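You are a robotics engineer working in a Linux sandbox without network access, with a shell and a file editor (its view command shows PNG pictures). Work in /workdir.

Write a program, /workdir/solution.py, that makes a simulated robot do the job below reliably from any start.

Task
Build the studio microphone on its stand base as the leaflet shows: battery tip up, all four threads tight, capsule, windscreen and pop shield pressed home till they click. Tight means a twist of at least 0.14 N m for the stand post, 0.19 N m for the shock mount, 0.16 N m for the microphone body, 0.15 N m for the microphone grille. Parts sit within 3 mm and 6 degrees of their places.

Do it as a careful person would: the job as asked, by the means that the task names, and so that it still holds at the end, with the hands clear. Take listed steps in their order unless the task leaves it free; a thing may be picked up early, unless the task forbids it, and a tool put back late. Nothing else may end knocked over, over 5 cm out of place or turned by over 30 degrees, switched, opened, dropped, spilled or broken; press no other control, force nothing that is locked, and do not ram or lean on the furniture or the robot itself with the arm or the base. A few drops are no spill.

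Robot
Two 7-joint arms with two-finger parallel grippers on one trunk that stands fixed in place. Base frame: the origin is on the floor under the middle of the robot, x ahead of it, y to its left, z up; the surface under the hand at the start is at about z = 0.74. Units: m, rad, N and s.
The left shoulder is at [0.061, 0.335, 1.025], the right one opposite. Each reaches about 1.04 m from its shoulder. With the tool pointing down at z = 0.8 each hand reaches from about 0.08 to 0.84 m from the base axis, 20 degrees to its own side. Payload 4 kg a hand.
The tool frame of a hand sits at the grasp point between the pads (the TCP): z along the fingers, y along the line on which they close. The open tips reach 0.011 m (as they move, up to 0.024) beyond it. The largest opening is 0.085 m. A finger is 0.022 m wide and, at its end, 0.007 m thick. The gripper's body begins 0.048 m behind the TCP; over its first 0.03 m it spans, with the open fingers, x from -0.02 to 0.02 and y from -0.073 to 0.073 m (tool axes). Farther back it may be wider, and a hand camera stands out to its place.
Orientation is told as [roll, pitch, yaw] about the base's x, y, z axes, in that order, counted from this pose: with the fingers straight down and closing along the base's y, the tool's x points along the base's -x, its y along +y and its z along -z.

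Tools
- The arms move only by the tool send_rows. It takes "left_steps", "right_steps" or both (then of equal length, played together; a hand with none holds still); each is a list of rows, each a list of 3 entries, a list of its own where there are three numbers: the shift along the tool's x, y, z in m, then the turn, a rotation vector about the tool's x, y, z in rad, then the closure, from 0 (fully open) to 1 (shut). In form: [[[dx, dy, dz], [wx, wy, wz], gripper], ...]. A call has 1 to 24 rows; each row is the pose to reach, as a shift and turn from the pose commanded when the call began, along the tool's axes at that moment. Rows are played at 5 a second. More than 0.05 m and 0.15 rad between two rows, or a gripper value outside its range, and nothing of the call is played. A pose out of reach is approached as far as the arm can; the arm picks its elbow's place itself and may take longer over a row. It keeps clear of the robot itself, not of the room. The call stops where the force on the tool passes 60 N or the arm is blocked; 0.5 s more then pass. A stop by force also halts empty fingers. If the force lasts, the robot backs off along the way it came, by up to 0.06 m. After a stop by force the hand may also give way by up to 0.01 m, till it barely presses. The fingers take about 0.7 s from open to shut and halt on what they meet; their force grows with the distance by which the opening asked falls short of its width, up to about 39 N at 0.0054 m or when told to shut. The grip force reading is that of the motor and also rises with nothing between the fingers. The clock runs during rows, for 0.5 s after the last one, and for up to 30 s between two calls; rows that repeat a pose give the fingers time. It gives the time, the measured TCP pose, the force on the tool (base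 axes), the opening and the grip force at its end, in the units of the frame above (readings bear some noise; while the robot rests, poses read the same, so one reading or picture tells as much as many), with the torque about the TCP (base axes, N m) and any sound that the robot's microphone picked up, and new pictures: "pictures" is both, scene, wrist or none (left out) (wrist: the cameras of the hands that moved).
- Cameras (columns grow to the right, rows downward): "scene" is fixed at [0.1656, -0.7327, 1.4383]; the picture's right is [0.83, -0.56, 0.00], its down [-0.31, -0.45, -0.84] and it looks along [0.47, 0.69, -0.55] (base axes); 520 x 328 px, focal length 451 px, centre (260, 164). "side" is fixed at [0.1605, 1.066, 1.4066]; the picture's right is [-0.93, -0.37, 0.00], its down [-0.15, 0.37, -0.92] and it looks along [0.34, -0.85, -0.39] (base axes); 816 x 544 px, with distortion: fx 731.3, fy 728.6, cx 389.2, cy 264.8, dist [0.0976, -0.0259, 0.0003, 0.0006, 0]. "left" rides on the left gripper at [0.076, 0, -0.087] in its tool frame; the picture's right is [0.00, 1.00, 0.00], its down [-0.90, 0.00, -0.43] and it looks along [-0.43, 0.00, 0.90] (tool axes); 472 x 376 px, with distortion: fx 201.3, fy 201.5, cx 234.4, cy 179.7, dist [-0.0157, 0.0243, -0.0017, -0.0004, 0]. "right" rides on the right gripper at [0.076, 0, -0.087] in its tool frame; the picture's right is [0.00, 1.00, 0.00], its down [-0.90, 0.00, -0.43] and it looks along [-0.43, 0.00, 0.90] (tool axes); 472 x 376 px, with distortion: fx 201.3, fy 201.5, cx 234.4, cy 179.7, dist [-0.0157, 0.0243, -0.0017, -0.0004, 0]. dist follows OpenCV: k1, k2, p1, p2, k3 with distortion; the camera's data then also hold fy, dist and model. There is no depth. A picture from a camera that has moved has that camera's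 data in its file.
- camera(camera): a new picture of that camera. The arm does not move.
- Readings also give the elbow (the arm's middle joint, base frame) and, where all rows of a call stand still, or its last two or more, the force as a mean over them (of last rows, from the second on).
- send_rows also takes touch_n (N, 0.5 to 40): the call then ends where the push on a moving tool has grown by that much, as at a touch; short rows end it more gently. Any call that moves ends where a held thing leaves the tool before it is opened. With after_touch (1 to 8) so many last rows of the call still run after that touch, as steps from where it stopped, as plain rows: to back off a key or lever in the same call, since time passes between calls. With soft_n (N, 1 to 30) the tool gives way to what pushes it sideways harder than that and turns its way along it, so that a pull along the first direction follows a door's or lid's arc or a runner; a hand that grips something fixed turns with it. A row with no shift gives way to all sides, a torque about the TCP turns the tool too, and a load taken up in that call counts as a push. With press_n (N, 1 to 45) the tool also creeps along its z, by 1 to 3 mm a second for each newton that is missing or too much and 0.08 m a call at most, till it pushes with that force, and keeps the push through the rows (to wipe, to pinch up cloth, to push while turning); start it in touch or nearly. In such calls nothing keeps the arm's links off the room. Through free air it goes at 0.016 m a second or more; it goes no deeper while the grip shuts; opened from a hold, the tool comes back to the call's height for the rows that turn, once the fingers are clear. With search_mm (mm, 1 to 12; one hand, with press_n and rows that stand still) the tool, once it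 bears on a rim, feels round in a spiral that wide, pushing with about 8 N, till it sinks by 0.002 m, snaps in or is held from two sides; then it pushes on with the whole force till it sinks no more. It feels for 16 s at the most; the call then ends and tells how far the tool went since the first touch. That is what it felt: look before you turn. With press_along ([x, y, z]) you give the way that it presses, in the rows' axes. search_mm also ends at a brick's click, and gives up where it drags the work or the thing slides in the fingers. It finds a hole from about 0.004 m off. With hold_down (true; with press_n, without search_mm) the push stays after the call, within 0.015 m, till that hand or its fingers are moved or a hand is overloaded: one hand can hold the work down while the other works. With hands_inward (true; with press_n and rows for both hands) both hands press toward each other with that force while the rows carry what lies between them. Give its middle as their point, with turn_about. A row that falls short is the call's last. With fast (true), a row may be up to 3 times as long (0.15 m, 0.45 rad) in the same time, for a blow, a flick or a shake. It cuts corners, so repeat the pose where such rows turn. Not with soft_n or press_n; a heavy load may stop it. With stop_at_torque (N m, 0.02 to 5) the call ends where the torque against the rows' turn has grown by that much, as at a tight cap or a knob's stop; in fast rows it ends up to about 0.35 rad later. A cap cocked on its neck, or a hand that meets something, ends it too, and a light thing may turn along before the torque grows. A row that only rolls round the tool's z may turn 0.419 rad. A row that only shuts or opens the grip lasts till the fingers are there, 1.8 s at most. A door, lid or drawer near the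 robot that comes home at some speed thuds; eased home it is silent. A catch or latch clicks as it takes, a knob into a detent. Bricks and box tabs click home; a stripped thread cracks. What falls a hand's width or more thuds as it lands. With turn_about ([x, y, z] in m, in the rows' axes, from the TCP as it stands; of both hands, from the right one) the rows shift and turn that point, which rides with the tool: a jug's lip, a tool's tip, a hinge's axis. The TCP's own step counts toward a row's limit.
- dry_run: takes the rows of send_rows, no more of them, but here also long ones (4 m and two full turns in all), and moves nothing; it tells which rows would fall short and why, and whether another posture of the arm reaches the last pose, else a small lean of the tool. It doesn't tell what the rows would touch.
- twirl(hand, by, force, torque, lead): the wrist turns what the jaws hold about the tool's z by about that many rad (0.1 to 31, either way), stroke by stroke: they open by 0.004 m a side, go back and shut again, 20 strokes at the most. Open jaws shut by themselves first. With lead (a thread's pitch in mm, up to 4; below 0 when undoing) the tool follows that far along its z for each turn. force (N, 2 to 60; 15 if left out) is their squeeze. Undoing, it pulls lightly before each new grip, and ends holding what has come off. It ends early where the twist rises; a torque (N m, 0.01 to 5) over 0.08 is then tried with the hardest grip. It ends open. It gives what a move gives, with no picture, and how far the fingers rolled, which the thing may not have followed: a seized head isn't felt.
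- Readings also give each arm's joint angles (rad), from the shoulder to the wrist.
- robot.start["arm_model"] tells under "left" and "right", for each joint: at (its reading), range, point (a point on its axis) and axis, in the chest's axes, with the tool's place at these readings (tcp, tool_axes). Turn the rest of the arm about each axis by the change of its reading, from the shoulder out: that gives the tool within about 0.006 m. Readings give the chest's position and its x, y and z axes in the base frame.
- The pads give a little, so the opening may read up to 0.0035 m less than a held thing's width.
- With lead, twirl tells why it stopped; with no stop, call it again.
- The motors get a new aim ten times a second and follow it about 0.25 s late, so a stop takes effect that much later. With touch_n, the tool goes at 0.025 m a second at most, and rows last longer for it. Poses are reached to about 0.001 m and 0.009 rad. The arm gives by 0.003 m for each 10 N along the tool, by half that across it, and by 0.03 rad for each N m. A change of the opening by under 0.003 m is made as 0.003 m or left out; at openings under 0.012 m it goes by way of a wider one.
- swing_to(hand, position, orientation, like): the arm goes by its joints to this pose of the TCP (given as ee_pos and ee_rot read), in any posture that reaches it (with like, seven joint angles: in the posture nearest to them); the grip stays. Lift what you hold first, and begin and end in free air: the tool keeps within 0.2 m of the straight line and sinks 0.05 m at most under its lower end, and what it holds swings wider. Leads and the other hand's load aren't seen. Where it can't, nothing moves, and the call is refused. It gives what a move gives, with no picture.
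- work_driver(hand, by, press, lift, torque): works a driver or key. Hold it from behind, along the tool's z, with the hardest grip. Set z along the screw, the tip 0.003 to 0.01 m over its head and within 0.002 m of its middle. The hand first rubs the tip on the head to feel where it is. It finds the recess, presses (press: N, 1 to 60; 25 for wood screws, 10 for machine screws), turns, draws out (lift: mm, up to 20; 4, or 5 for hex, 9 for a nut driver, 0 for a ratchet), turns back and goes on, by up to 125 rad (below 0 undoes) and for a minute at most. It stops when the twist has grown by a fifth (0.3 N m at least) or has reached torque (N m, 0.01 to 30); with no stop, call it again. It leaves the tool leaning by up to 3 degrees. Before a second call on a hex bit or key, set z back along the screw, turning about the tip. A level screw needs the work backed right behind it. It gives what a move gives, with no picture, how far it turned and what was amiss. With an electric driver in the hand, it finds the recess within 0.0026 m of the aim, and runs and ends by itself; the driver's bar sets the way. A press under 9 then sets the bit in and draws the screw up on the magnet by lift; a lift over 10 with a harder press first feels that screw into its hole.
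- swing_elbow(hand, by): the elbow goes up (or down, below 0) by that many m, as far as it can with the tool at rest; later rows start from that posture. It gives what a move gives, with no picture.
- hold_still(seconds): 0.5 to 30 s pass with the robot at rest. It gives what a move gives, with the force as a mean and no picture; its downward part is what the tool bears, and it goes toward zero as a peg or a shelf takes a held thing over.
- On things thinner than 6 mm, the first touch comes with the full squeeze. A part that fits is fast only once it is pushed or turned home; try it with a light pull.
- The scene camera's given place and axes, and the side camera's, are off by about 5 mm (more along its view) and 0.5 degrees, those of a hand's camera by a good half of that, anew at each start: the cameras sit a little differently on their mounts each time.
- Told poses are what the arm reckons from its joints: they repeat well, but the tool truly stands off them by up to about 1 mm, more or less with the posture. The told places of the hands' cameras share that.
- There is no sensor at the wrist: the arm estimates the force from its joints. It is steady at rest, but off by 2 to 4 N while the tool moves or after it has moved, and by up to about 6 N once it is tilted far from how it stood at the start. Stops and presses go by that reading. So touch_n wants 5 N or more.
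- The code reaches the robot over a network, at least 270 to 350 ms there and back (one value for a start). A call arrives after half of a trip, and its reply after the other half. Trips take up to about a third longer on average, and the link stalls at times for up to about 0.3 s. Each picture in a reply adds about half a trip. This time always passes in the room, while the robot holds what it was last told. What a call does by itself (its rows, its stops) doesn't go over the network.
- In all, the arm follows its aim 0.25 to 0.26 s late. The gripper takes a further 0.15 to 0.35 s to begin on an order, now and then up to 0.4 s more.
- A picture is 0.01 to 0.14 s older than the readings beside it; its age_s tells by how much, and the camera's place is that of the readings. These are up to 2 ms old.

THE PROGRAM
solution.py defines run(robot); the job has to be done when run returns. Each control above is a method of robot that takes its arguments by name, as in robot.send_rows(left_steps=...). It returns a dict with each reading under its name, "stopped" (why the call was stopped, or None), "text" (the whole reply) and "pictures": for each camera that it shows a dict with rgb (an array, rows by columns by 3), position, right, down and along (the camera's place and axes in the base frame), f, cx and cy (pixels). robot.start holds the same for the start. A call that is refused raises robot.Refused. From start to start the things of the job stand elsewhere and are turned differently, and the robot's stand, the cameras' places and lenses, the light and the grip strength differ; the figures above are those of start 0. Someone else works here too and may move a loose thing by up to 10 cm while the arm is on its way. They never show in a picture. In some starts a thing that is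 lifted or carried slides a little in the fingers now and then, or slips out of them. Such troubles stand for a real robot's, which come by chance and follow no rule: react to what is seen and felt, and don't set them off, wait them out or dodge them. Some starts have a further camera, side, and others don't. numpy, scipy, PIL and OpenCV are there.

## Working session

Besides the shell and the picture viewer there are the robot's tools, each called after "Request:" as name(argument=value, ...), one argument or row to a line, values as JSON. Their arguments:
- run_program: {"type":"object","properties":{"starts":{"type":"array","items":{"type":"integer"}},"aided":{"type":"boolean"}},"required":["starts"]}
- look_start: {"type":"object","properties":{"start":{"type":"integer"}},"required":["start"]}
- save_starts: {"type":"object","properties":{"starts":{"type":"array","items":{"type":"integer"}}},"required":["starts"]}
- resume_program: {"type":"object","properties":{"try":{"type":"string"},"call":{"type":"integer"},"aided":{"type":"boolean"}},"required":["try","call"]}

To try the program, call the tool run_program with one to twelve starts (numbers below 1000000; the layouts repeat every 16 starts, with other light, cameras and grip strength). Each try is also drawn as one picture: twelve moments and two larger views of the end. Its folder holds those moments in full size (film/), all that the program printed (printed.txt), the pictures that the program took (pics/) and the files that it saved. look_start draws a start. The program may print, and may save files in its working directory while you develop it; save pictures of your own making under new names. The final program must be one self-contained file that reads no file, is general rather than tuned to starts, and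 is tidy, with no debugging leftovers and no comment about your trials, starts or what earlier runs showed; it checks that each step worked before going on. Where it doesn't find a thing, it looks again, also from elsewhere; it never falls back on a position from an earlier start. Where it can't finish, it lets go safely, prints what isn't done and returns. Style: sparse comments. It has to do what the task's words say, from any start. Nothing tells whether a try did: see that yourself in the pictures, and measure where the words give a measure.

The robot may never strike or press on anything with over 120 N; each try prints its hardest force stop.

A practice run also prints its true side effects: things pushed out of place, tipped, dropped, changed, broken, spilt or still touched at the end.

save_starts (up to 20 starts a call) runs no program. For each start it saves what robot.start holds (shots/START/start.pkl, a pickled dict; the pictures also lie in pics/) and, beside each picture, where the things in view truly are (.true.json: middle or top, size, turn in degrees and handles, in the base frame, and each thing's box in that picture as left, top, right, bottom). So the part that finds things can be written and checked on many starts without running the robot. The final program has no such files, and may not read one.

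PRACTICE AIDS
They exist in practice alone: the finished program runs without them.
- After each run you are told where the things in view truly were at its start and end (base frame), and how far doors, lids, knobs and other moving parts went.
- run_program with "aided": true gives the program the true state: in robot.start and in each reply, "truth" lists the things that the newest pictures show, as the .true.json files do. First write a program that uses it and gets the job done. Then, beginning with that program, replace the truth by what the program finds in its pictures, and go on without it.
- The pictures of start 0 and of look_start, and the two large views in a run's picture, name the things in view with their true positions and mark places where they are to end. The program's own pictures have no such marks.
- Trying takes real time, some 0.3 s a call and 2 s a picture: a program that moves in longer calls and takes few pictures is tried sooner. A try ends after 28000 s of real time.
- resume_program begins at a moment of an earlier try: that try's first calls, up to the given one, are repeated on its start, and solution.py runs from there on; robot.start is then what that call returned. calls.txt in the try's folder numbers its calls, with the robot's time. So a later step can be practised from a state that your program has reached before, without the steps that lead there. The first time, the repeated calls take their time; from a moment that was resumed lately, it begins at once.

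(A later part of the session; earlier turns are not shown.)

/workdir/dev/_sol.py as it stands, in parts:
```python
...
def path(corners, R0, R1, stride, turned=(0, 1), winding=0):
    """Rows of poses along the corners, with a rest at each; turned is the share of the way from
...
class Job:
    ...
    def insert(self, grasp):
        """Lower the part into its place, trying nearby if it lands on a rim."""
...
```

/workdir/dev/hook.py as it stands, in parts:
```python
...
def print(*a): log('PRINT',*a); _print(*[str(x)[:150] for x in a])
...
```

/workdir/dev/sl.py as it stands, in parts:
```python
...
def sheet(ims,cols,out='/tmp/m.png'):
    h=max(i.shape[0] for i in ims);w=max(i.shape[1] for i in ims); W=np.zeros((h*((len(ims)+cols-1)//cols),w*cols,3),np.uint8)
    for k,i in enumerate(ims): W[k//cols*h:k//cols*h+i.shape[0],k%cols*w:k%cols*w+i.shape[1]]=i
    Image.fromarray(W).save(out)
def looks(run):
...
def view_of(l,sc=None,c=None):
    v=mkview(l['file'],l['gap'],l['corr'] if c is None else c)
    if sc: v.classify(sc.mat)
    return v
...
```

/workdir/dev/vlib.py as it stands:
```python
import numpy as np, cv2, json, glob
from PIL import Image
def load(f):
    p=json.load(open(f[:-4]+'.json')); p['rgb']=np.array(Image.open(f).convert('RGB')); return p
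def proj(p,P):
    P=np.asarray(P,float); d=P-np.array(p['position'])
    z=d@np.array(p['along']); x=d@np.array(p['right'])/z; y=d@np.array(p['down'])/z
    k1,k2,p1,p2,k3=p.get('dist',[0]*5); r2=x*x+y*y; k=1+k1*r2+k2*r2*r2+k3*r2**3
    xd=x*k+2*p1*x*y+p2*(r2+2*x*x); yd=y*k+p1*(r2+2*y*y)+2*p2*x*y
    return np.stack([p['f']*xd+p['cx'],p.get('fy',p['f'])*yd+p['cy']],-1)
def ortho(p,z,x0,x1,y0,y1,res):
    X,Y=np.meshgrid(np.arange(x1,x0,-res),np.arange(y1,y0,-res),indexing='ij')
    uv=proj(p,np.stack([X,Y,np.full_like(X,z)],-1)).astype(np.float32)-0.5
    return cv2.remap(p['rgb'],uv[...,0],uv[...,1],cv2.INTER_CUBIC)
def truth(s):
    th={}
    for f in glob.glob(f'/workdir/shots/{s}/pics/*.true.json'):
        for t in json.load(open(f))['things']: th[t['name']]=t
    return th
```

```bash
cd /workdir; cat src/7_job.py; cat dev/hook.py dev/mk.sh dev/sl.py dev/t8.py
```

```text
# ---------------------------------------------------------------- the job

# For each hand: x, y toward its own side, pitch, and yaw toward its own side.
SURVEY = ((0.43, 0.26, 0, 15), (0.47, 0.02, 0, 0), (0.62, 0.08, -12, 0), (0.62, 0.30, -12, 20))
SURVEY_HEIGHT = 1.02
SEARCH_ORDER = ("pop shield", "base", "windscreen", "shock mount", "body", "grille", "capsule",
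                "battery", "post")
SURE = 0.35
TIGHT = 0.35
PROBES = sorted(grid(*[np.arange(-2, 3) * 0.0018] * 2, [0]), key=norm)[:21]


class Job:
    def __init__(self, robot):
        self.robot, self.scene = robot, Scene()
        self.arms = {hand: Arm(robot, hand) for hand in SIDES}
        self.fitted = []

    # ------------------------------------------------------------ moving

    def travel(self, arm, p, R):
        for other in self.arms.values():
            if other is not arm:
                self.park(other)
        self.drive(arm, p, R)

    def drive(self, arm, p, R):
        for _ in range(3):
            if not arm.play(*plan_route(self.scene, arm, p, R)):
                raise Trouble(f"the {arm.hand} arm was stopped on its way: {arm.stopped}")
            if norm(p - arm.p) < 0.012 and norm(R - arm.R).max() < 0.05:
                return
        raise Trouble(f"the {arm.hand} arm did not get there")

    def park(self, arm):
        p = np.array([0.32, 0.52 * arm.side, 1.1])
        if norm(p - arm.p) > 0.03:
            self.drive(arm, p, turn(UP * 1.6 * arm.side) @ TOOL_DOWN)

    def facing(self, arm, p, roll):
        """The upright tool at p, rolled from the middle of the wrist's range."""
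        outward = p - arm.pivots[1]
        return rolled(frame(-UP, outward), roll)

    # ------------------------------------------------------------ seeing

    def look(self, arm):
        view = View(self.robot.camera(camera=arm.hand)["pictures"][arm.hand], arm.correction, arm.gap)
        if self.scene.mat:
            view.classify(self.scene.mat)
        return view

    def survey(self):
        """Look over the whole desk for the parts whose places are not known."""
        scene, views = self.scene, []
        for arm in self.arms.values():
            for x, y, pitch, yaw in SURVEY:
                R = Rotation.from_euler("yz", [pitch, yaw * arm.side], degrees=True).as_matrix()
                self.travel(arm, np.array([x, y * arm.side, SURVEY_HEIGHT]), R @ TOOL_DOWN)
                views.append(self.look(arm))
        if not scene.mat:
            scene.find_mat(views)
            for view in views:
                view.classify(scene.mat)
        lost = [scene.parts[name] for name in SEARCH_ORDER
                if name in scene.parts and scene.parts[name].p is None]
        for part in lost:
            fit = Fit(scene, part, views)
            pose = fit.refine(scene.mat.p + scene.mat.R @ HOLDER, scene.mat.R)
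            if part.name != "pop shield" or fit.quality(*pose) < SURE:
                pose = fit.search()
            part.p, part.R = pose
        for part in lost:
            fit = Fit(scene, part, views)
            part.p, part.R = fit.refine(part.p, part.R, 0.002, 2)
            if fit.quality(part.p, part.R) < SURE / 2:
                part.p = None

    def review(self, view, target):
        """Bring the loose parts up to date by a close view; those that have gone are lost."""
        for part in sorted(self.scene.things(), key=lambda part: part is not target):
            if part in self.scene.fixtures or part in self.fitted or norm(part.middle - view.p) > 0.35:
                continue
            fit = Fit(self.scene, part, [view])
            pose = fit.refine(part.p, part.R)
            if part is target:
                pose = fit.choose([fit.refine(*variant, 0.002, 2) for variant in fit.variants(*pose)])
                if fit.quality(*pose) < 2 * SURE or part.moved_by(*pose) > 0.008:
                    pose = fit.choose([pose, fit.search()])
            quality = fit.quality(*pose)
            if quality > SURE and (part is target or part.moved_by(*pose) < 0.012):
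                part.p, part.R = pose
            elif part is target or fit.quality(part.p, part.R) < -SURE:
                part.p = None

    def calibrate(self, arm):
        """Find how the camera sits on its mount from how the base seems to move between views."""
        base, views = self.scene.base, []
        for roll, height, x, y in ((-2.1, 0.22, 0, 0), (-2.1, 0.1, 0, 0.05), (0, 0.1, -0.06, 0),
                                   (0, 0.22, 0, 0), (2.1, 0.22, 0, 0), (2.1, 0.1, 0, -0.05)):
            R = self.facing(arm, base.p, roll)
            self.travel(arm, base.p + R @ [x, y, -height], R)
            views.append(self.look(arm))
        for _ in range(2):
            rows, places = [], []
            for view in views:
                place, base.R = Fit(self.scene, base, [view]).slide(base.p, base.R, spin=True)
                ray = place + 0.012 * UP - view.p
                onto_desk = (np.eye(3) - np.outer(ray, UP) / ray[2])[:2]
                shifts = onto_desk @ np.c_[view.R, np.cross(view.R.T, ray).T]
                rows.append(np.c_[-shifts, np.eye(2)] / 0.0003)
                places.append((place - base.p)[:2] / 0.0003)
            prior = np.eye(6, 8) / np.array([0.003, 0.003, 0.004, 0.006, 0.006, 0.006])[:, None]
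            change = np.linalg.lstsq(np.concatenate([*rows, prior]),
                                     np.concatenate([*places, -prior[:, :6] @ arm.correction]),
                                     rcond=None)[0]
            arm.correction = arm.correction + change[:6]
            base.p = base.p + [*change[6:], 0]
            for view in views:
                view.aim(arm.correction)

    def look_down_on_work(self, arm, height):
        """Two views from opposite sides, whose errors cancel; the base is placed anew by them."""
        base, views = self.scene.base, []
        for roll in sorted((-np.pi / 2, np.pi / 2), key=lambda roll: -np.trace(
                self.facing(arm, base.p, roll).T @ arm.R)):
            self.travel(arm, base.p + UP * height, self.facing(arm, base.p, roll))
            views.append(self.look(arm))
        fit = Fit(self.scene, base, views)
        pose = fit.slide(base.p, base.R, spin=True)
        if fit.quality(*pose) < SURE:
            raise Trouble("the base is not where it was")
        base.p, base.R = pose
        return views

    # ------------------------------------------------------------ handling

    def approach(self, part, failed):
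        """Bring a hand before the part, with a grasp planned on a look from there."""
        arm = None
        for _ in range(8):
            if any(thing.p is None for thing in self.scene.parts.values()):
                self.survey()
            if part.p is None:
                raise Trouble(f"the {part.name} was not found")
            grasp = plan_grasp(self.scene, self.arms, part, failed)
            near = norm(grasp.before - grasp.arm.p) < 0.03 and norm(grasp.R - grasp.arm.R).max() < 0.4
            self.travel(grasp.arm, grasp.before, grasp.R)
            if grasp.arm is arm and near:
                return grasp
            arm = grasp.arm
            self.review(self.look(arm), part)
        raise Trouble(f"the {part.name} could not be made out")

    def close_on(self, grasp):
        arm = grasp.arm
        arm.grip(grasp.width - 0.005 if grasp.part.name == "windscreen" else 0)
        if not -0.008 < arm.gap - grasp.width < 0.003:
            raise Trouble(f"the fingers did not close on the {grasp.part.name}")

    def pick(self, grasp):
        arm, part = grasp.arm, grasp.part
        arm.grip(grasp.opening)
        arm.settle_at(grasp.before, grasp.R)
        arm.move(grasp.p, grasp.R, 0.005, touch_n=10)
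        if norm(grasp.p - arm.p) > 0.004:
            raise Trouble(f"the hand met something near the {part.name}")
        self.close_on(grasp)
        if grasp.use == FIT and part.round:
            arm.grip(grasp.width + 0.008)
            arm.move(grasp.p, rolled(grasp.R, np.pi / 2))
            self.close_on(grasp)
            part.p, part.R = np.r_[arm.p[:2], self.scene.mat.height(part.p)], np.eye(3)
        grasp.p, grasp.R, arm.load = arm.p, arm.R, grasp
        if not arm.move(arm.p + 0.03 * UP, stride=0.01):
            raise Trouble(f"the {part.name} did not come up")

    def let_go(self, arm, opening):
        """Open the fingers and draw them back."""
        arm.load = None
        arm.grip(min(opening, WIDEST))
        arm.move(arm.p - STAND_OFF * arm.R[:, 2])
        arm.grip(WIDEST)

    def set_down(self, grasp):
        arm, part = grasp.arm, grasp.part
        place = plan_place(self.scene, self.arms, grasp)
        if place is None:
            raise Trouble(f"there is no room for the {part.name}")
        p, R = grasp.holding(*place)
        self.travel(arm, p + 0.025 * UP, R)
        arm.move(p + 0.012 * UP, R)
        arm.move(p - 0.012 * UP, R, 0.002, touch_n=14 if part is self.scene.base else 5)
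        part.p, part.R = place
        self.let_go(arm, grasp.width + 0.02)

    def fetch(self, part):
        """Take the part in the grasp that fits it, standing it up first if need be; the base is
        only set down in its working place."""
        failed = []
        for _ in range(10):
            grasp = self.approach(part, failed)
            try:
                self.pick(grasp)
                if grasp.use == FIT:
                    return grasp
                self.set_down(grasp)
                failed.clear()
                if part is self.scene.base:
                    return grasp
            except Trouble as trouble:
                print(trouble)
                failed.append(grasp)
                self.let_go(grasp.arm, grasp.opening)
        raise Trouble(f"the {part.name} could not be taken")

    # ------------------------------------------------------------ fitting

    def insert(self, grasp):
        """Lower the part into its place, trying nearby if it lands on a rim."""
        arm, part, seat = grasp.arm, grasp.part, SEATS[grasp.part.name]
        p, R = grasp.holding(*self.scene.seat(part))
        over = (self.scene.base.length if part.round else seat.joint) - seat.bottom
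        if part.round:
            Rs = rolled(grasp.R, np.linspace(-np.pi, np.pi, 13))
            strain = arm.solve(np.tile(p, (13, 1)), Rs)[1]
            R = frame(-UP, Rs[np.argmin(strain + 0.1 * norm(Rs - grasp.R).max(axis=1))][:, 0])
        self.travel(arm, p + UP * (over + 0.02), R)
        height = over + 0.003
        for offset in PROBES:
            arm.settle_at(p + offset + UP * (height + 0.004), R)
            arm.move(p + offset - 0.004 * UP, R, 0.002, touch_n=5)
            height = arm.p[2] - p[2]
            if height < seat.inside:
                return
            arm.move(arm.p + 0.006 * UP, R)
        raise Trouble(f"the {part.name} did not go in")

    def screw(self, arm, part):
        rolled_by = 0
        while rolled_by < 11 * np.pi:
            reply = arm.read(self.robot.twirl(hand=arm.hand, by=4 * np.pi, force=15, torque=TIGHT,
                                              lead=SEATS[part.name].pitch))
            rolled_by += abs(reply["fingers rolled"])
            if "twist" in arm.stopped:
                return
            if arm.stopped:
                break
        raise Trouble(f"the {part.name} did not tighten")

    def push_home(self, arm, part):
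        """Press on the part's top with the closed fingertips till it clicks."""
        top = self.scene.seat(part)[0] + UP * (part.length + tip_reach(0))
        R = frame(-UP, arm.R[:, 0])
        arm.grip(0)
        arm.move(np.r_[top[:2], arm.p[2]], R)
        arm.move(top - 0.003 * UP, R, 0.004, touch_n=6)
        for share in (0.7, 1):
            if "snap" not in arm.heard:
                arm.press(share * SEATS[part.name].push, 2)
        arm.move(top + 0.04 * UP, R)
        arm.grip(WIDEST)
        if "snap" not in arm.heard:
            raise Trouble(f"the {part.name} did not click")

    def fit(self, part):
        scene, seat = self.scene, SEATS[part.name]
        grasp = self.fetch(part)
        arm = grasp.arm
        arm.heard = ""
        self.insert(grasp)
        part.p, part.R = scene.seat(part)
        if seat.pitch:
            self.screw(arm, part)
        self.let_go(arm, grasp.width + 0.008)
        if seat.push:
            self.push_home(arm, part)
        views = self.look_down_on_work(self.arms[FITTER], max(seat.bottom + part.length, scene.base.length) + 0.05)
        part.p, part.R = scene.seat(part)
        fit = Fit(scene, part, views)
        pose = fit.slide(part.p, part.R, rise=True)
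        print(part.name, "seen off its seat by", ((pose[0] - part.p) * 1e3).round(1), round(fit.quality(*pose), 2))
        scene.join(part)
        self.fitted.append(part)

    def build(self):
        base = self.scene.base
        self.fetch(base)
        self.fitted.append(base)
        for arm in self.arms.values():
            self.calibrate(arm)
        for name in SEATS:
            self.fit(self.scene.parts[name])
        for arm in self.arms.values():
            self.park(arm)


def run(robot):
    job = Job(robot)
    try:
        job.build()
    except (Trouble, robot.Refused) as trouble:
        print(trouble)


# ================= dev hooks
import pickle, time, traceback, os
FULL={'base':'stand base','post':'stand post','shock mount':'shock mount','body':'microphone body','battery':'microphone battery','capsule':'microphone capsule','grille':'microphone grille','windscreen':'foam windscreen','pop shield':'pop shield'}
LOG=open('log.txt','a'); TRUTH={}; ST={'n':0,'t':0}
_print=print
def log(*a):
    with np.printoptions(precision=3,suppress=True,linewidth=200): _print('%3d %4.0f'%(ST['n'],ST['t']),*a,file=LOG,flush=True)
def print(*a): log('PRINT',*a); _print(*[str(x)[:150] for x in a])
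def mm(v): return '('+' '.join('%.1f'%(x*1e3) for x in np.ravel(v))+')'
class Spy:
    def __init__(s,r): s.r=r; s.start=r.start; s.Refused=r.Refused
    def __getattr__(s,name):
        def call(**kw):
            ST['n']+=1; o=getattr(s.r,name)(**kw); ST['t']=o.get('time_s',ST['t'])
            if name=='camera':
                TRUTH.clear()
                for t in o.get('truth') or []: TRUTH[t['name']]=t
                ST['truth']=dict(TRUTH)
            extra=[l[:130] for l in o['text'].split('\n') if not l.startswith(('left_','right_','chest','time_s')) and 'joints allow' not in l and 'as much as was asked' not in l]
            if extra and name!='camera': log('   ',name,extra)
            return o
        return call
def err(part,p=None,R=None):
    t=TRUTH.get(FULL[part.name]); p=part.p if p is None else p; R=part.R if R is None else R
    if p is None: return 'LOST'+(' true %s tilt %d'%(t['centre'],t['tilt']) if t else '')
    L=.036 if part.name=='base' else part.length; m=p+R[:,2]*L/2; tilt=np.degrees(angle_between(R[:,2],UP))
    s='at %s tilt %.0f'%(mm(m),tilt)
    if t:
        s+=' err %s dtilt %.0f'%(mm(m-t['centre']),tilt-t['tilt'])
        if part.name=='base': s+=' dyaw %.1f'%((np.degrees(np.arctan2(R[1,0],R[0,0]))-t['yaw']+90+180)%360-180)
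    return s
def after(cls,name,fn):
    old=getattr(cls,name)
    def new(s,*a,**k):
        r=old(s,*a,**k); fn(s,r,*a,**k); return r
    setattr(cls,name,new)
def before(cls,name,fn):
    old=getattr(cls,name)
    def new(s,*a,**k):
        fn(s,*a,**k); return old(s,*a,**k)
    setattr(cls,name,new)
def _look(s,v,arm):
    pickle.dump(dict(n=ST['n'],hand=arm.hand,gap=arm.gap,corr=arm.correction,truth=ST.get('truth'),mat=s.scene.mat and (s.scene.mat.p,s.scene.mat.R),parts={n:(t.p,t.R) for n,t in s.scene.parts.items()},load=arm.load and arm.load.part.name),open('looks.pkl','ab'))
after(Job,'look',_look)
after(Job,'survey',lambda s,r,*a,**k:log('survey lost:',[n for n,t in s.scene.parts.items() if t.p is None]))
def _rev(s,r,v,t):
    q=Fit(s.scene,t,v if isinstance(v,list) else [v]).quality(t.p,t.R) if t.p is not None else 0
    log('review',t.name,err(t),'q %.1f'%q,[n for n,o in s.scene.parts.items() if o.p is None and o is not t] or '')
after(Job,'review',_rev)
after(Job,'calibrate',lambda s,r,a:log('calib',a.hand,mm(a.correction),err(s.scene.base)))
after(Job,'look_down_on_work',lambda s,r,*a,**k:log('tower',err(s.scene.base)))
before(Job,'pick',lambda s,g:log('pick',g.part.name,g.arm.hand[0],'FSLX'[g.use],'a%.0f lean %.0f m%.0f cost %.1f'%(np.degrees(angle_between(-g.R[:,2],g.part.axis)),np.degrees(angle_between(-g.R[:,2],UP)),(g.opening-g.width)*500,getattr(g,'total',0))))
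after(Arm,'grip',lambda s,r,gap:gap<s.gap-.002 and log('    gap %.1f F'%(s.gap*1e3),s.force))
def _drive(s,r,arm,p,R):
    q=arm.solve(arm.p[None],arm.R[None])[0][0]
    if np.abs(q-arm.q).max()>.5: log('    posture',arm.hand,arm.q,'model',q)
after(Job,'drive',_drive)
def _move(s,r,p,R=None,stride=0,**k):
    if 'touch_n' in k and not r: log('    touch short by',mm(s.p-p),'F',s.force)
after(Arm,'move',_move)
after(Arm,'press',lambda s,r,f,*a,**k:log('    press',f,mm(s.p),s.force))
after(Job,'set_down',lambda s,r,g:log('set',g.part.name,mm(g.part.p)))
def _save(s,part):
    st=dict(scene=s.scene,fitted=s.fitted,arms={h:{k:v for k,v in vars(a).items() if k!='robot'} for h,a in s.arms.items()})
    class P(pickle.Pickler):
        def reducer_override(p,o):
            if type(o).__name__ in('Scene','Thing','Piece','Mat'): return (str,(type(o).__name__,)) if False else (dict,((('__cls',type(o).__name__),),),None,None,iter(vars(o).items()))
            return NotImplemented
    P(open('state%03d.pkl'%ST['n'],'wb')).dump(st); log('== fit',part.name)
before(Job,'fit',_save)
def _revive(o,memo):
    if isinstance(o,dict) and '__cls' in o:
        if id(o) not in memo:
            memo[id(o)]=x=object.__new__(globals()[o['__cls']])
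            for k,v in o.items():
                if k!='__cls': setattr(x,k,_revive(v,memo))
        return memo[id(o)]
    if isinstance(o,dict): return {k:_revive(v,memo) for k,v in o.items()}
    if isinstance(o,list): return [_revive(v,memo) for v in o]
    return o
_run=run
def run(robot):
    t0=time.time(); robot=Spy(robot)
    try:
        if RESUME:
            raw=pickle.load(open(RESUME,'rb')); st=_revive(raw,{}); ST['n']=int(RESUME[-7:-4])
            def init(s,r):
                s.robot=r; s.scene=st['scene']; s.fitted=st['fitted']; s.arms={}
                for h in SIDES: s.arms[h]=a=object.__new__(Arm); vars(a).update(st['arms'][h]); a.robot=r
            Job.__init__=init
        _run(robot)
    except Exception:
        log(traceback.format_exc()); _print(traceback.format_exc()[-600:])
    log('end real %.0f cpu %.0f'%(time.time()-t0,time.process_time()))
#!/bin/bash
# mk.sh [clean | state.pkl]
cd /workdir; cat src/[0-9]*.py > solution.py
if [ "$1" != clean ]; then echo -e "\nRESUME='$1'" >> solution.py; cat dev/hook.py >> solution.py; [ -f dev/extra.py ] && cat dev/extra.py >> solution.py; fi
python3 -m py_compile solution.py && wc -l solution.py
"""loads the src parts as one module"""
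import glob,types,sys
sys.path.insert(0,'/workdir/dev')
src=''.join(open(f).read() for f in sorted(glob.glob('/workdir/src/[0-9]*.py')))
open('/workdir/dev/_sol.py','w').write(src)
from _sol import *
import _sol as S
import vlib, json, pickle, time
from PIL import Image
FULL={'base':'stand base','post':'stand post','shock mount':'shock mount','body':'microphone body','battery':'microphone battery','capsule':'microphone capsule','grille':'microphone grille','windscreen':'foam windscreen','pop shield':'pop shield'}
def picfiles(d): return [f for f in sorted(glob.glob(f'{d}/pics/*.png')) if '/000' not in f and ('left' in f or 'right' in f)]
def mkview(f,gap=.085,c=np.zeros(6)):
    p=vlib.load(f); v=View(p,c,gap); v.file=f
    K=np.array([[v.focal[0],0,v.centre[0]],[0,v.focal[1],v.centre[1]],[0,0,1]]); v.rgb=cv2.undistort(p['rgb'],K,np.array(p['dist'])); return v
def views(s): return [mkview(f) for f in picfiles(f'/workdir/surv/{s}')]
PAL=np.array([(255,0,255),(200,160,100),(70,120,120),(230,230,200),(90,90,90),(0,0,0),(120,0,0),(170,190,255),(200,200,60),(255,200,0),(255,255,255),(0,160,0),(130,100,200),(255,80,0),(0,255,255)],np.uint8)
def crop(v,t,p=None,R=None,sc=4,w=40,lines=True):
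    p=t.p if p is None else p; R=t.R if R is None else R
    c=v.project(p+R[:,2]*t.length/2); M=np.array([[sc,0,sc*(w-c[0])],[0,sc,sc*(w-c[1])]],float)
    im=cv2.warpAffine(v.rgb,M,(2*w*sc,2*w*sc),flags=cv2.INTER_CUBIC)
    uv=(v.project(placed(t.corners,p,R))-c+w)*sc
    for i in range(len(t.pieces)*lines):
        cv2.polylines(im,[cv2.convexHull(np.clip(uv[t.cuts[i]:t.cuts[i+1]]*16,-1e5,1e5).astype(np.int32))],True,(0,255,255),1,cv2.LINE_AA,4)
    return im
def sheet(ims,cols,out='/tmp/m.png'):
    h=max(i.shape[0] for i in ims);w=max(i.shape[1] for i in ims); W=np.zeros((h*((len(ims)+cols-1)//cols),w*cols,3),np.uint8)
    for k,i in enumerate(ims): W[k//cols*h:k//cols*h+i.shape[0],k%cols*w:k%cols*w+i.shape[1]]=i
    Image.fromarray(W).save(out)
def looks(run):
    d=glob.glob(f'/workdir/runs/{run}*')[0] if '/' not in run else run; out={}; f=open(d+'/looks.pkl','rb')
    while True:
        try: l=pickle.load(f)
        except EOFError: break
        out[l['n']]=l
    F=sorted(picfiles(d),key=lambda f:int(f.split('/')[-1].split('_')[0]))[-len(out):]
    for l,f in zip(out.values(),F): l['file']=f; assert l['hand'] in f
    return out
def scene_of(l):
    sc=Scene(); m=object.__new__(Mat); m.p,m.R=l['mat']; m.leaflet_normal=np.array([-np.cos(LEAFLET_LEAN),0,np.sin(LEAFLET_LEAN)]); sc.mat=m
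    for name,(place,pieces) in FIXTURES.items():
        f=Thing(name,pieces); f.p,f.R=m.p+m.R@place,m.R; sc.fixtures.append(f)
    for n in SHAPES:
        if n in l['parts']: sc.parts[n].p,sc.parts[n].R=l['parts'][n]
        else: sc.join(sc.parts[n])
    return sc
def view_of(l,sc=None,c=None):
    v=mkview(l['file'],l['gap'],l['corr'] if c is None else c)
    if sc: v.classify(sc.mat)
    return v
def cls(v):
    im=PAL[v.odds[...,:-1].argmax(2)]; im[~v.seen]//=3; return im
def outline(v,things,im=None):
    im=(v.rgb if im is None else im).copy()
    for t in things:
        uv=v.project(placed(t.corners,t.p,t.R))
        for i in range(len(t.pieces)): cv2.polylines(im,[cv2.convexHull(np.clip(uv[t.cuts[i]:t.cuts[i+1]]*16,-1e5,1e5).astype(np.int32))],True,(0,255,255),1,cv2.LINE_AA,4)
    return im
"""calibration study"""
from sl import *
np.set_printoptions(precision=1,suppress=True,linewidth=200)
run=sys.argv[1]; L=looks(run); ns=[n for n in L if L[n]['mat'] is not None]; ns=ns[1:]
def calib(sc,V,c,sz):
    base=sc.base
    for it in range(3):
        rows=[];e=[]
        for v in V:
            v.aim(c); p,base.R=Fit(sc,base,[v]).slide(base.p,base.R,rise=True,spin=True)
            ray=p+.012*UP-v.p; d=unit(ray); W=(np.eye(3)-np.outer(d,d))/.0002+np.outer(d,d)/sz
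            rows.append(W@np.c_[-v.R,-np.cross(v.R.T,ray).T,np.eye(3)[:,:2]]); e.append(W@(p-base.p))
            if it==2: print('   res',(p-base.p)@v.R*1e3)
        prior=np.eye(6,8)/np.array([.003,.003,.004,.006,.006,.006])[:,None]
        ch=np.linalg.lstsq(np.concatenate([*rows,prior]),np.concatenate([*e,-prior[:,:6]@c]),rcond=None)[0]
        c=c+ch[:6]; base.p=base.p+[*ch[6:],0]
    return c
for r in (69.5,70):
    SHAPES['base'][0]=Piece(GREY,0,12,r)
    ids=[55,57,60,62,65,67]; sc=scene_of(L[67]); V=[view_of(L[n],sc) for n in ids]
    c=calib(sc,V,np.zeros(6),.001); print(r,c*1e3,sc.base.p*1e3)
    for n,pair in zip(SEATS,[(352,355),(397,400),(444,447),(484,487),(548,551),(612,615),(661,664)]):
        sc=scene_of(L[pair[1]]); V=[view_of(L[k],sc,c) for k in pair]; part=sc.parts[n]
        sc.base.p,sc.base.R=Fit(sc,sc.base,V).slide(sc.base.p,sc.base.R,spin=True); part.p,part.R=sc.seat(part)
        f=Fit(sc,part,V); p,R=f.slide(part.p,part.R,rise=True); print('  ',n,sc.base.p[:2]*1e3,(p-part.p)*1e3,round(f.quality(p,R),1))
```

View /workdir/start0/pics/000_side.png

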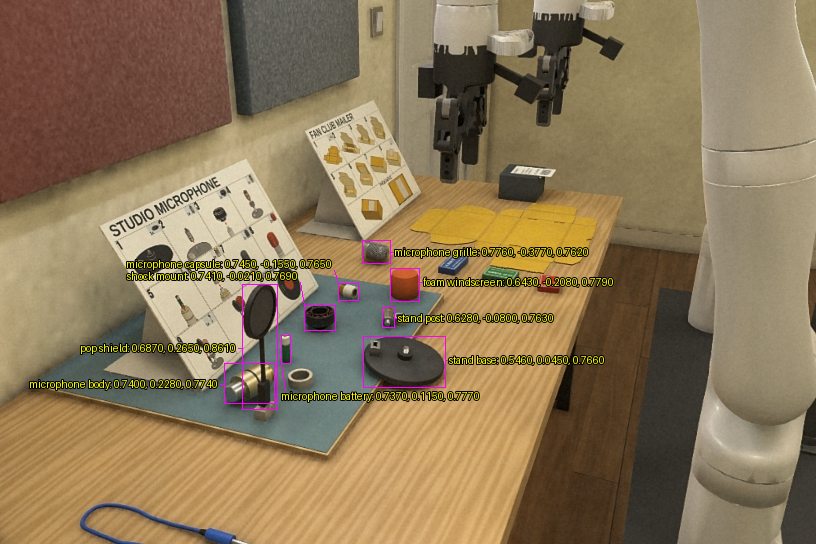

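```bash
cd /workdir; ls runs | tail -5; ls runs/021_start0 | head -30; grep -v posture runs/021_start0/log.txt | cut -c1-170 | tail -75; cat dev/t2.py dev/t5.py
```

```text
019_start15
019_start8
019_start9
020_start8
021_start0
calls.txt
film
film.png
log.txt
looks.pkl
pics
printed.txt
solution.py
state067.pkl
state355.pkl
state400.pkl
state447.pkl
state487.pkl
state551.pkl
state615.pkl
state664.pkl
460 1361     touch short by (0.3 0.1 11.9) F [ 0.6 -1.   1.6]
463 1367 set battery (618.6 37.1 752.0)
465 1375 review battery at (616.6 36.1 777.0) tilt 0 err (-2.4 0.1 0.0) dtilt 0 q 2.6 
466 1381 pick battery r F a0 lean 0 m12 cost 0.0
472 1392     gap 14.0 F [ 1.2 -0.9  0.3]
475 1398     gap 14.0 F [ 0.8 -0.1  0.1]
479 1412     touch short by (0.5 0.6 3.4) F [ 0.  -0.6  1.5]
487 1430 tower at (447.8 -50.3 758.0) tilt 0 err (-1.2 -1.3 0.0) dtilt 0 dyaw 0.4
487 1430 PRINT battery seen off its seat by [ 0.6  0.  -0.2] 0.61
487 1430 == fit capsule
489 1434 review capsule at (745.5 -156.0 765.3) tilt 91 err (0.5 -1.0 0.3) dtilt 1 q 2.8 
490 1438 pick capsule r L a105 lean 14 m12 cost 4.7
496 1449     gap 26.5 F [ 1.3 -0.9  1.4]
500 1458     touch short by (0.2 0.1 12.7) F [ 1.1 -0.8  2.6]
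503 1463 set capsule (610.1 51.9 765.2)
505 1467 review capsule at (617.6 35.0 765.2) tilt 90 err (-0.4 -2.0 0.2) dtilt 0 q 3.0 
506 1470 pick capsule r S a62 lean 28 m12 cost 2.3
512 1481     gap 26.7 F [ 0.4  0.9 -0.8]
516 1493     touch short by (0.4 0.1 14.2) F [3.  0.5 5.9]
519 1497 set capsule (618.6 37.1 752.0)
521 1504 review capsule at (618.1 37.1 769.4) tilt 2 err (0.1 0.1 0.4) dtilt 2 q 2.9 
522 1508 pick capsule r F a0 lean 2 m12 cost 0.1
528 1519     gap 26.7 F [0.7 0.2 0. ]
531 1526     gap 26.7 F [ 1.2 -0.5  1.6]
537 1539     touch short by (0.5 0.4 5.1) F [ 0.7 -0.4  3. ]
543 1551     touch short by (0.9 0.7 3.6) F [0.3 0.2 0.6]
544 1554     send_rows ['heard: snap']
544 1554     press 25.2 (449.1 -48.9 960.4) [-4.4 -2.6 25.4]
551 1569 tower at (447.8 -50.3 758.0) tilt 0 err (-1.2 -1.3 0.0) dtilt 0 dyaw 0.4
551 1569 PRINT capsule seen off its seat by [ 0.2  0.4 -3.4] 0.75
551 1569 == fit grille
553 1574 review grille at (772.0 -376.4 761.4) tilt 90 err (-4.0 0.6 -0.6) dtilt -1 q 2.4 
554 1578 pick grille r S a62 lean 32 m12 cost 2.5
560 1589     gap 43.5 F [0.6 0.2 2.6]
565 1606     touch short by (-0.1 0.7 16.7) F [ 3.8 -1.4  4.3]
568 1610 set grille (619.3 -2.9 752.0)
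570 1618 review grille at (617.3 -3.9 780.7) tilt 2 err (-0.7 -0.9 0.7) dtilt 2 q 2.5 
571 1623 pick grille r F a0 lean 2 m12 cost 0.0
577 1635     gap 42.4 F [ 0.5 -1.3  0.9]
580 1642     gap 42.4 F [-0.6 -1.3  3.4]
586 1658     touch short by (-0.4 0.3 10.5) F [-0.3  0.4  0.9]
591 1664     touch short by (0.7 0.8 10.7) F [ 1.3 -0.2  0.4]
596 1671     touch short by (0.2 -0.7 11.0) F [ 0.6 -1.2  1.1]
600 1676     touch short by (-0.4 0.3 10.8) F [-0.2 -1.4  0.7]
605 1684     touch short by (-0.0 -0.0 5.8) F [-0.1 -1.6  0.1]
606 1746     twirl ['fingers rolled: 12.566', 'strokes: 6']
607 1789     twirl ['fingers rolled: 6.196', 'strokes: 5', 'stopped: the twist at the wrist rose to the torque asked for']
615 1807 tower at (448.2 -50.8 758.0) tilt 0 err (-0.8 -0.8 0.0) dtilt 0 dyaw 0.8
615 1807 PRINT grille seen off its seat by [ 1.1 -0.8 -4. ] 1.8
615 1807 == fit windscreen
618 1818 review windscreen at (641.9 -210.9 779.5) tilt 0 err (-1.1 -2.9 0.5) dtilt 0 q 3.4 
619 1822 pick windscreen r S a0 lean 0 m12 cost 1.6
625 1834     send_rows ['stopped in row 1 (right hand): the held thing left the tool; the commanded pose is now the measured one']
629 1844     touch short by (-0.0 -0.3 7.3) F [ 1.  -0.6  1. ]
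632 1849 set windscreen (618.6 37.1 752.0)
634 1855 review windscreen at (618.1 36.6 779.5) tilt 0 err (1.1 -2.4 0.5) dtilt 0 q 3.4 
635 1860 pick windscreen r F a0 lean 0 m12 cost 0.0
651 1895     send_rows ['heard: snap']
651 1895     touch short by (1.0 0.1 2.9) F [ 0.1 -1.  -1.3]
657 1906     touch short by (-0.4 -0.6 3.0) F [0.9 0.4 2. ]
664 1922 tower at (448.2 -50.8 758.0) tilt 0 err (-0.8 -0.8 0.0) dtilt 0 dyaw 0.4
664 1922 PRINT windscreen seen off its seat by [ 0.   0.  -4.9] 2.35
664 1922 == fit pop shield
667 1932 review pop shield at (707.2 257.0 853.7) tilt 23 err (23.2 -8.0 -7.3) dtilt 19 q 1.8 
669 1936 review pop shield at (700.2 256.2 858.4) tilt 15 err (16.2 -8.8 -2.6) dtilt 11 q 2.4 
671 1939 review pop shield at (698.2 256.2 858.0) tilt 16 err (14.2 -8.8 -3.0) dtilt 12 q 2.0 
672 1942 pick pop shield l F a0 lean 16 m12 cost 0.4
678 1953     gap 11.6 F [ 0.7 -1.   2.4]
678 1953 PRINT the fingers did not close on the pop shield
684 1968 review pop shield at (698.2 252.0 858.1) tilt 16 err (14.2 -13.0 -2.9) dtilt 12 q 2.3 
685 1971 pick pop shield l F a0 lean 16 m12 cost 0.5
691 1982     gap 10.8 F [ 1.6 -0.9  2.1]
693 1989     send_rows ['stopped in row 20 (left hand): the held thing left the tool; the commanded pose is now the measured one']
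693 1989 PRINT the left arm was stopped on its way: stopped in row 20 (left hand): the held thing left the tool; the commanded pose is now the measured one
693 1989 end real 721 cpu 113
from sl import *
ORDER=['pop shield','base','windscreen','shock mount','body','grille','capsule','battery','post']
def survey(s,V=None):
    V=V or views(s); sc=Scene(); sc.find_mat(V); Q={}
    for v in V: v.classify(sc.mat)
    for n in ORDER:
        t=sc.parts[n]; f=Fit(sc,t,V)
        t.p,t.R=f.refine(sc.mat.p+sc.mat.R@HOLDER,sc.mat.R) if n=='pop shield' else f.search()
    for n in ORDER:
        t=sc.parts[n]; f=Fit(sc,t,V); t.p,t.R=f.refine(t.p,t.R,.002,2); Q[n]=f.quality(t.p,t.R)
    return sc,V,Q
def job(s):
    cv2.setNumThreads(1)
    t0=time.time(); sc,V,Q=survey(s); T=vlib.truth(s); o=[]
    for n in ORDER:
        t=sc.parts[n]; tr=T[FULL[n]]; e=(t.middle-tr['centre'])*1e3; tilt=np.degrees(angle_between(t.axis,UP))
        o.append('%4.0f%s%4.0f %.1f'%(norm(e),'*' if norm(e)>5 or abs(tilt-tr['tilt'])>10 else ' ',tilt-tr['tilt'],Q[n]))
    pickle.dump({n:(t.p,t.R) for n,t in sc.parts.items()},open(f'dev/fit{s}.pkl','wb'))
    return '%2d %2.0fs '%(s,time.time()-t0)+'|'.join(o)
if __name__=='__main__':
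    import multiprocessing as mp
    print('       '+'|'.join('%13s'%n for n in ORDER))
    with mp.Pool(2) as P:
        for l in P.imap(job,[int(a) for a in sys.argv[1:]] or range(16)): print(l,flush=True)
"""offline walk through the planner on the fitted layouts"""
from sl import *
import os
class RB: pass
def goto(sc,arm,p,R,log):
    t=time.time()
    try: ps,Rs=plan_route(sc,arm,p,R); log.append('%d/%.2f'%(len(ps),ps[:,2].max()-max(p[2],arm.p[2])))
    except Trouble: log.append('NOWAY')
    arm.p,arm.R=p,R; arm.q=arm.solve(p[None],R[None])[0][0]
    if time.time()-t>1.5: log.append('slow%.0f'%(time.time()-t))
def job(s):
    cv2.setNumThreads(1)
    rb=RB(); rb.start=pickle.load(open(f'shots/{s}/start.pkl','rb')); arms={h:Arm(rb,h) for h in SIDES}
    sc=Scene(); sc.find_mat(views(s)); out=[]
    for n,(p,R) in pickle.load(open(f'dev/fit{s}.pkl','rb')).items(): sc.parts[n].p,sc.parts[n].R=p,R
    w=sc.parts['windscreen']
    if w.axis[2]<-.8: w.p,w.R=w.p+w.axis*w.length,w.R@TOOL_DOWN
    for n in SHAPES:
        part=sc.parts[n]; line=[]
        if os.environ.get('ONLY') and n not in ('base',os.environ['ONLY']): sc.join(part); continue
        for k in range(5):
            t=time.time()
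            try: g=plan_grasp(sc,arms,part)
            except Trouble as e: line.append('FAIL'); break
            a=g.arm; log=[]; dt=time.time()-t
            for o in arms.values():
                if o is not a: o.p,o.R=np.array([.3,.52*o.side,1.1]),turn(UP*1.6*o.side)@TOOL_DOWN; o.q=o.solve(o.p[None],o.R[None])[0][0]
            a.gap=WIDEST; goto(sc,a,g.before,g.R,log)
            c=sc.clearance(placed_spheres(hand_spheres(g.opening),g.p,g.R)[None],part)[0]
            a.p=g.p+UP*.025; a.gap=g.width; a.load=g
            d='%s %s a%d l%d m%d c%d t%.1f %.0fs'%(a.hand[0],'FSLX'[g.use],round(np.degrees(angle_between(-g.R[:,2],part.axis))),np.degrees(angle_between(-g.R[:,2],UP)),round((g.opening-g.width)*500),c*1e3,g.total,dt)
            if g.use==FIT:
                p,R=g.holding(*sc.seat(part)); goto(sc,a,p+UP*(SEATS[n].entry+.02),g.R if part.round else R,log); a.load=None; a.p=a.p+UP*.04; line.append(d+' '+' '.join(log)); break
            P=plan_place(sc,arms,g); p,R=g.holding(*P); goto(sc,a,p+UP*.025,R,log); part.p,part.R=P; a.load=None; a.p=p-R[:,2]*STAND_OFF
            line.append(d+' '+' '.join(log)+' >%.2f,%.2f'%tuple(part.p[:2]))
            if n=='base': break
        if n!='base': sc.join(part)
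        out.append('%2d %-11s '%(s,n)+' | '.join(line))
    return '\n'.join(out)
if __name__=='__main__':
    import multiprocessing as mp
    with mp.Pool(2) as P:
        for l in P.imap(job,[int(a) for a in sys.argv[1:]] or range(16)): print(l,flush=True)
```

```bash
cd /workdir; export OMP_NUM_THREADS=1 OPENBLAS_NUM_THREADS=1; grep posture runs/021_start0/log.txt | cut -c1-150 | awk 'NR%4==1' | head -14; cd dev; cat > /tmp/a.py <<'E'
import sys; sys.path.insert(0,'/workdir/dev')
from sl import *
L=looks('021'); ims=[]
for n in (667,671,684,664):
    v=view_of(L[n]); ims.append(cv2.resize(v.rgb,None,fx=1.4,fy=1.4,interpolation=cv2.INTER_CUBIC))
sheet(ims,2)
print(L[667]['truth']['pop shield'])
E
python3 /tmp/a.py
```

```text
  1    5     posture right [-0.072  0.009  0.578  1.679 -0.007  1.457  2.192] model [-0.639  0.023 -0.002  1.662 -0.002  1.458  2.18 ]
 37   92     posture right [ 0.716 -0.024  1.342  1.689  0.033  1.456  2.164] model [-0.629  0.021 -0.001  1.662  0.008  1.457  2.169]
 51  125     posture left [ 0.358  1.096 -1.087  1.244  0.946  1.321  1.484] model [ 0.817  0.831  0.003  1.269 -0.004  1.042  2.074]
 59  146     posture right [ 1.349  0.801  1.162  1.925 -0.871  1.035  0.845] model [ 0.621  0.534 -0.001  1.897  0.004  0.713  0.009]
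 68  167     posture right [ 0.857  1.145  1.216  1.096 -1.042  1.503  0.529] model [ 0.406  0.909  0.001  1.068 -0.024  1.179 -0.006]
 86  204     posture right [ 1.229  1.232  1.152  0.923 -0.583  1.307  1.868] model [0.884 1.047 0.064 0.899 0.45  1.266 1.358]
111  262     posture right [ 1.379  1.389  1.506  1.382 -1.225  1.042 -0.312] model [ 0.87   0.915  0.153  1.358  0.539  0.678 -1.448]
124  296     posture right [ 0.866  0.169  1.747  1.689 -0.166  1.485  2.44 ] model [-0.64   0.024 -0.002  1.66  -0.     1.461  2.18 ]
131  311     posture left [-0.504  0.833 -1.34   1.299  0.988  1.485  2.072] model [0.108 0.484 0.011 1.325 0.094 1.144 2.661]
138  328     posture right [ 0.815  0.677  0.73   1.121 -0.401  1.285  2.972] model [0.467 0.616 0.011 1.102 0.086 1.236 2.666]
153  364     posture right [ 1.384  1.745  1.817  0.824 -0.801  1.431 -1.424] model [ 1.071  1.334  0.147  0.796  0.899  1.45  -2.127]
164  393     posture left [ 0.079  0.822 -1.285  1.236  0.78   1.599  1.929] model [ 0.647  0.51   0.001  1.262 -0.001  1.369  2.496]
171  410     posture right [ 0.962  0.269  0.988  1.751 -0.23   1.251  2.967] model [ 0.186  0.199 -0.001  1.727  0.004  1.22   2.693]
193  462     posture right [ 0.826  1.098  0.81   0.777 -0.709  1.464 -0.031] model [ 0.58   1.029  0.005  0.754 -0.007  1.356 -0.316]
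{'name': 'pop shield', 'centre': [0.684, 0.265, 0.861], 'size': [0.08, 0.012, 0.218], 'yaw': -89.0, 'tilt': 4, 'foot_top_z': [0.752, 0.97]}
```

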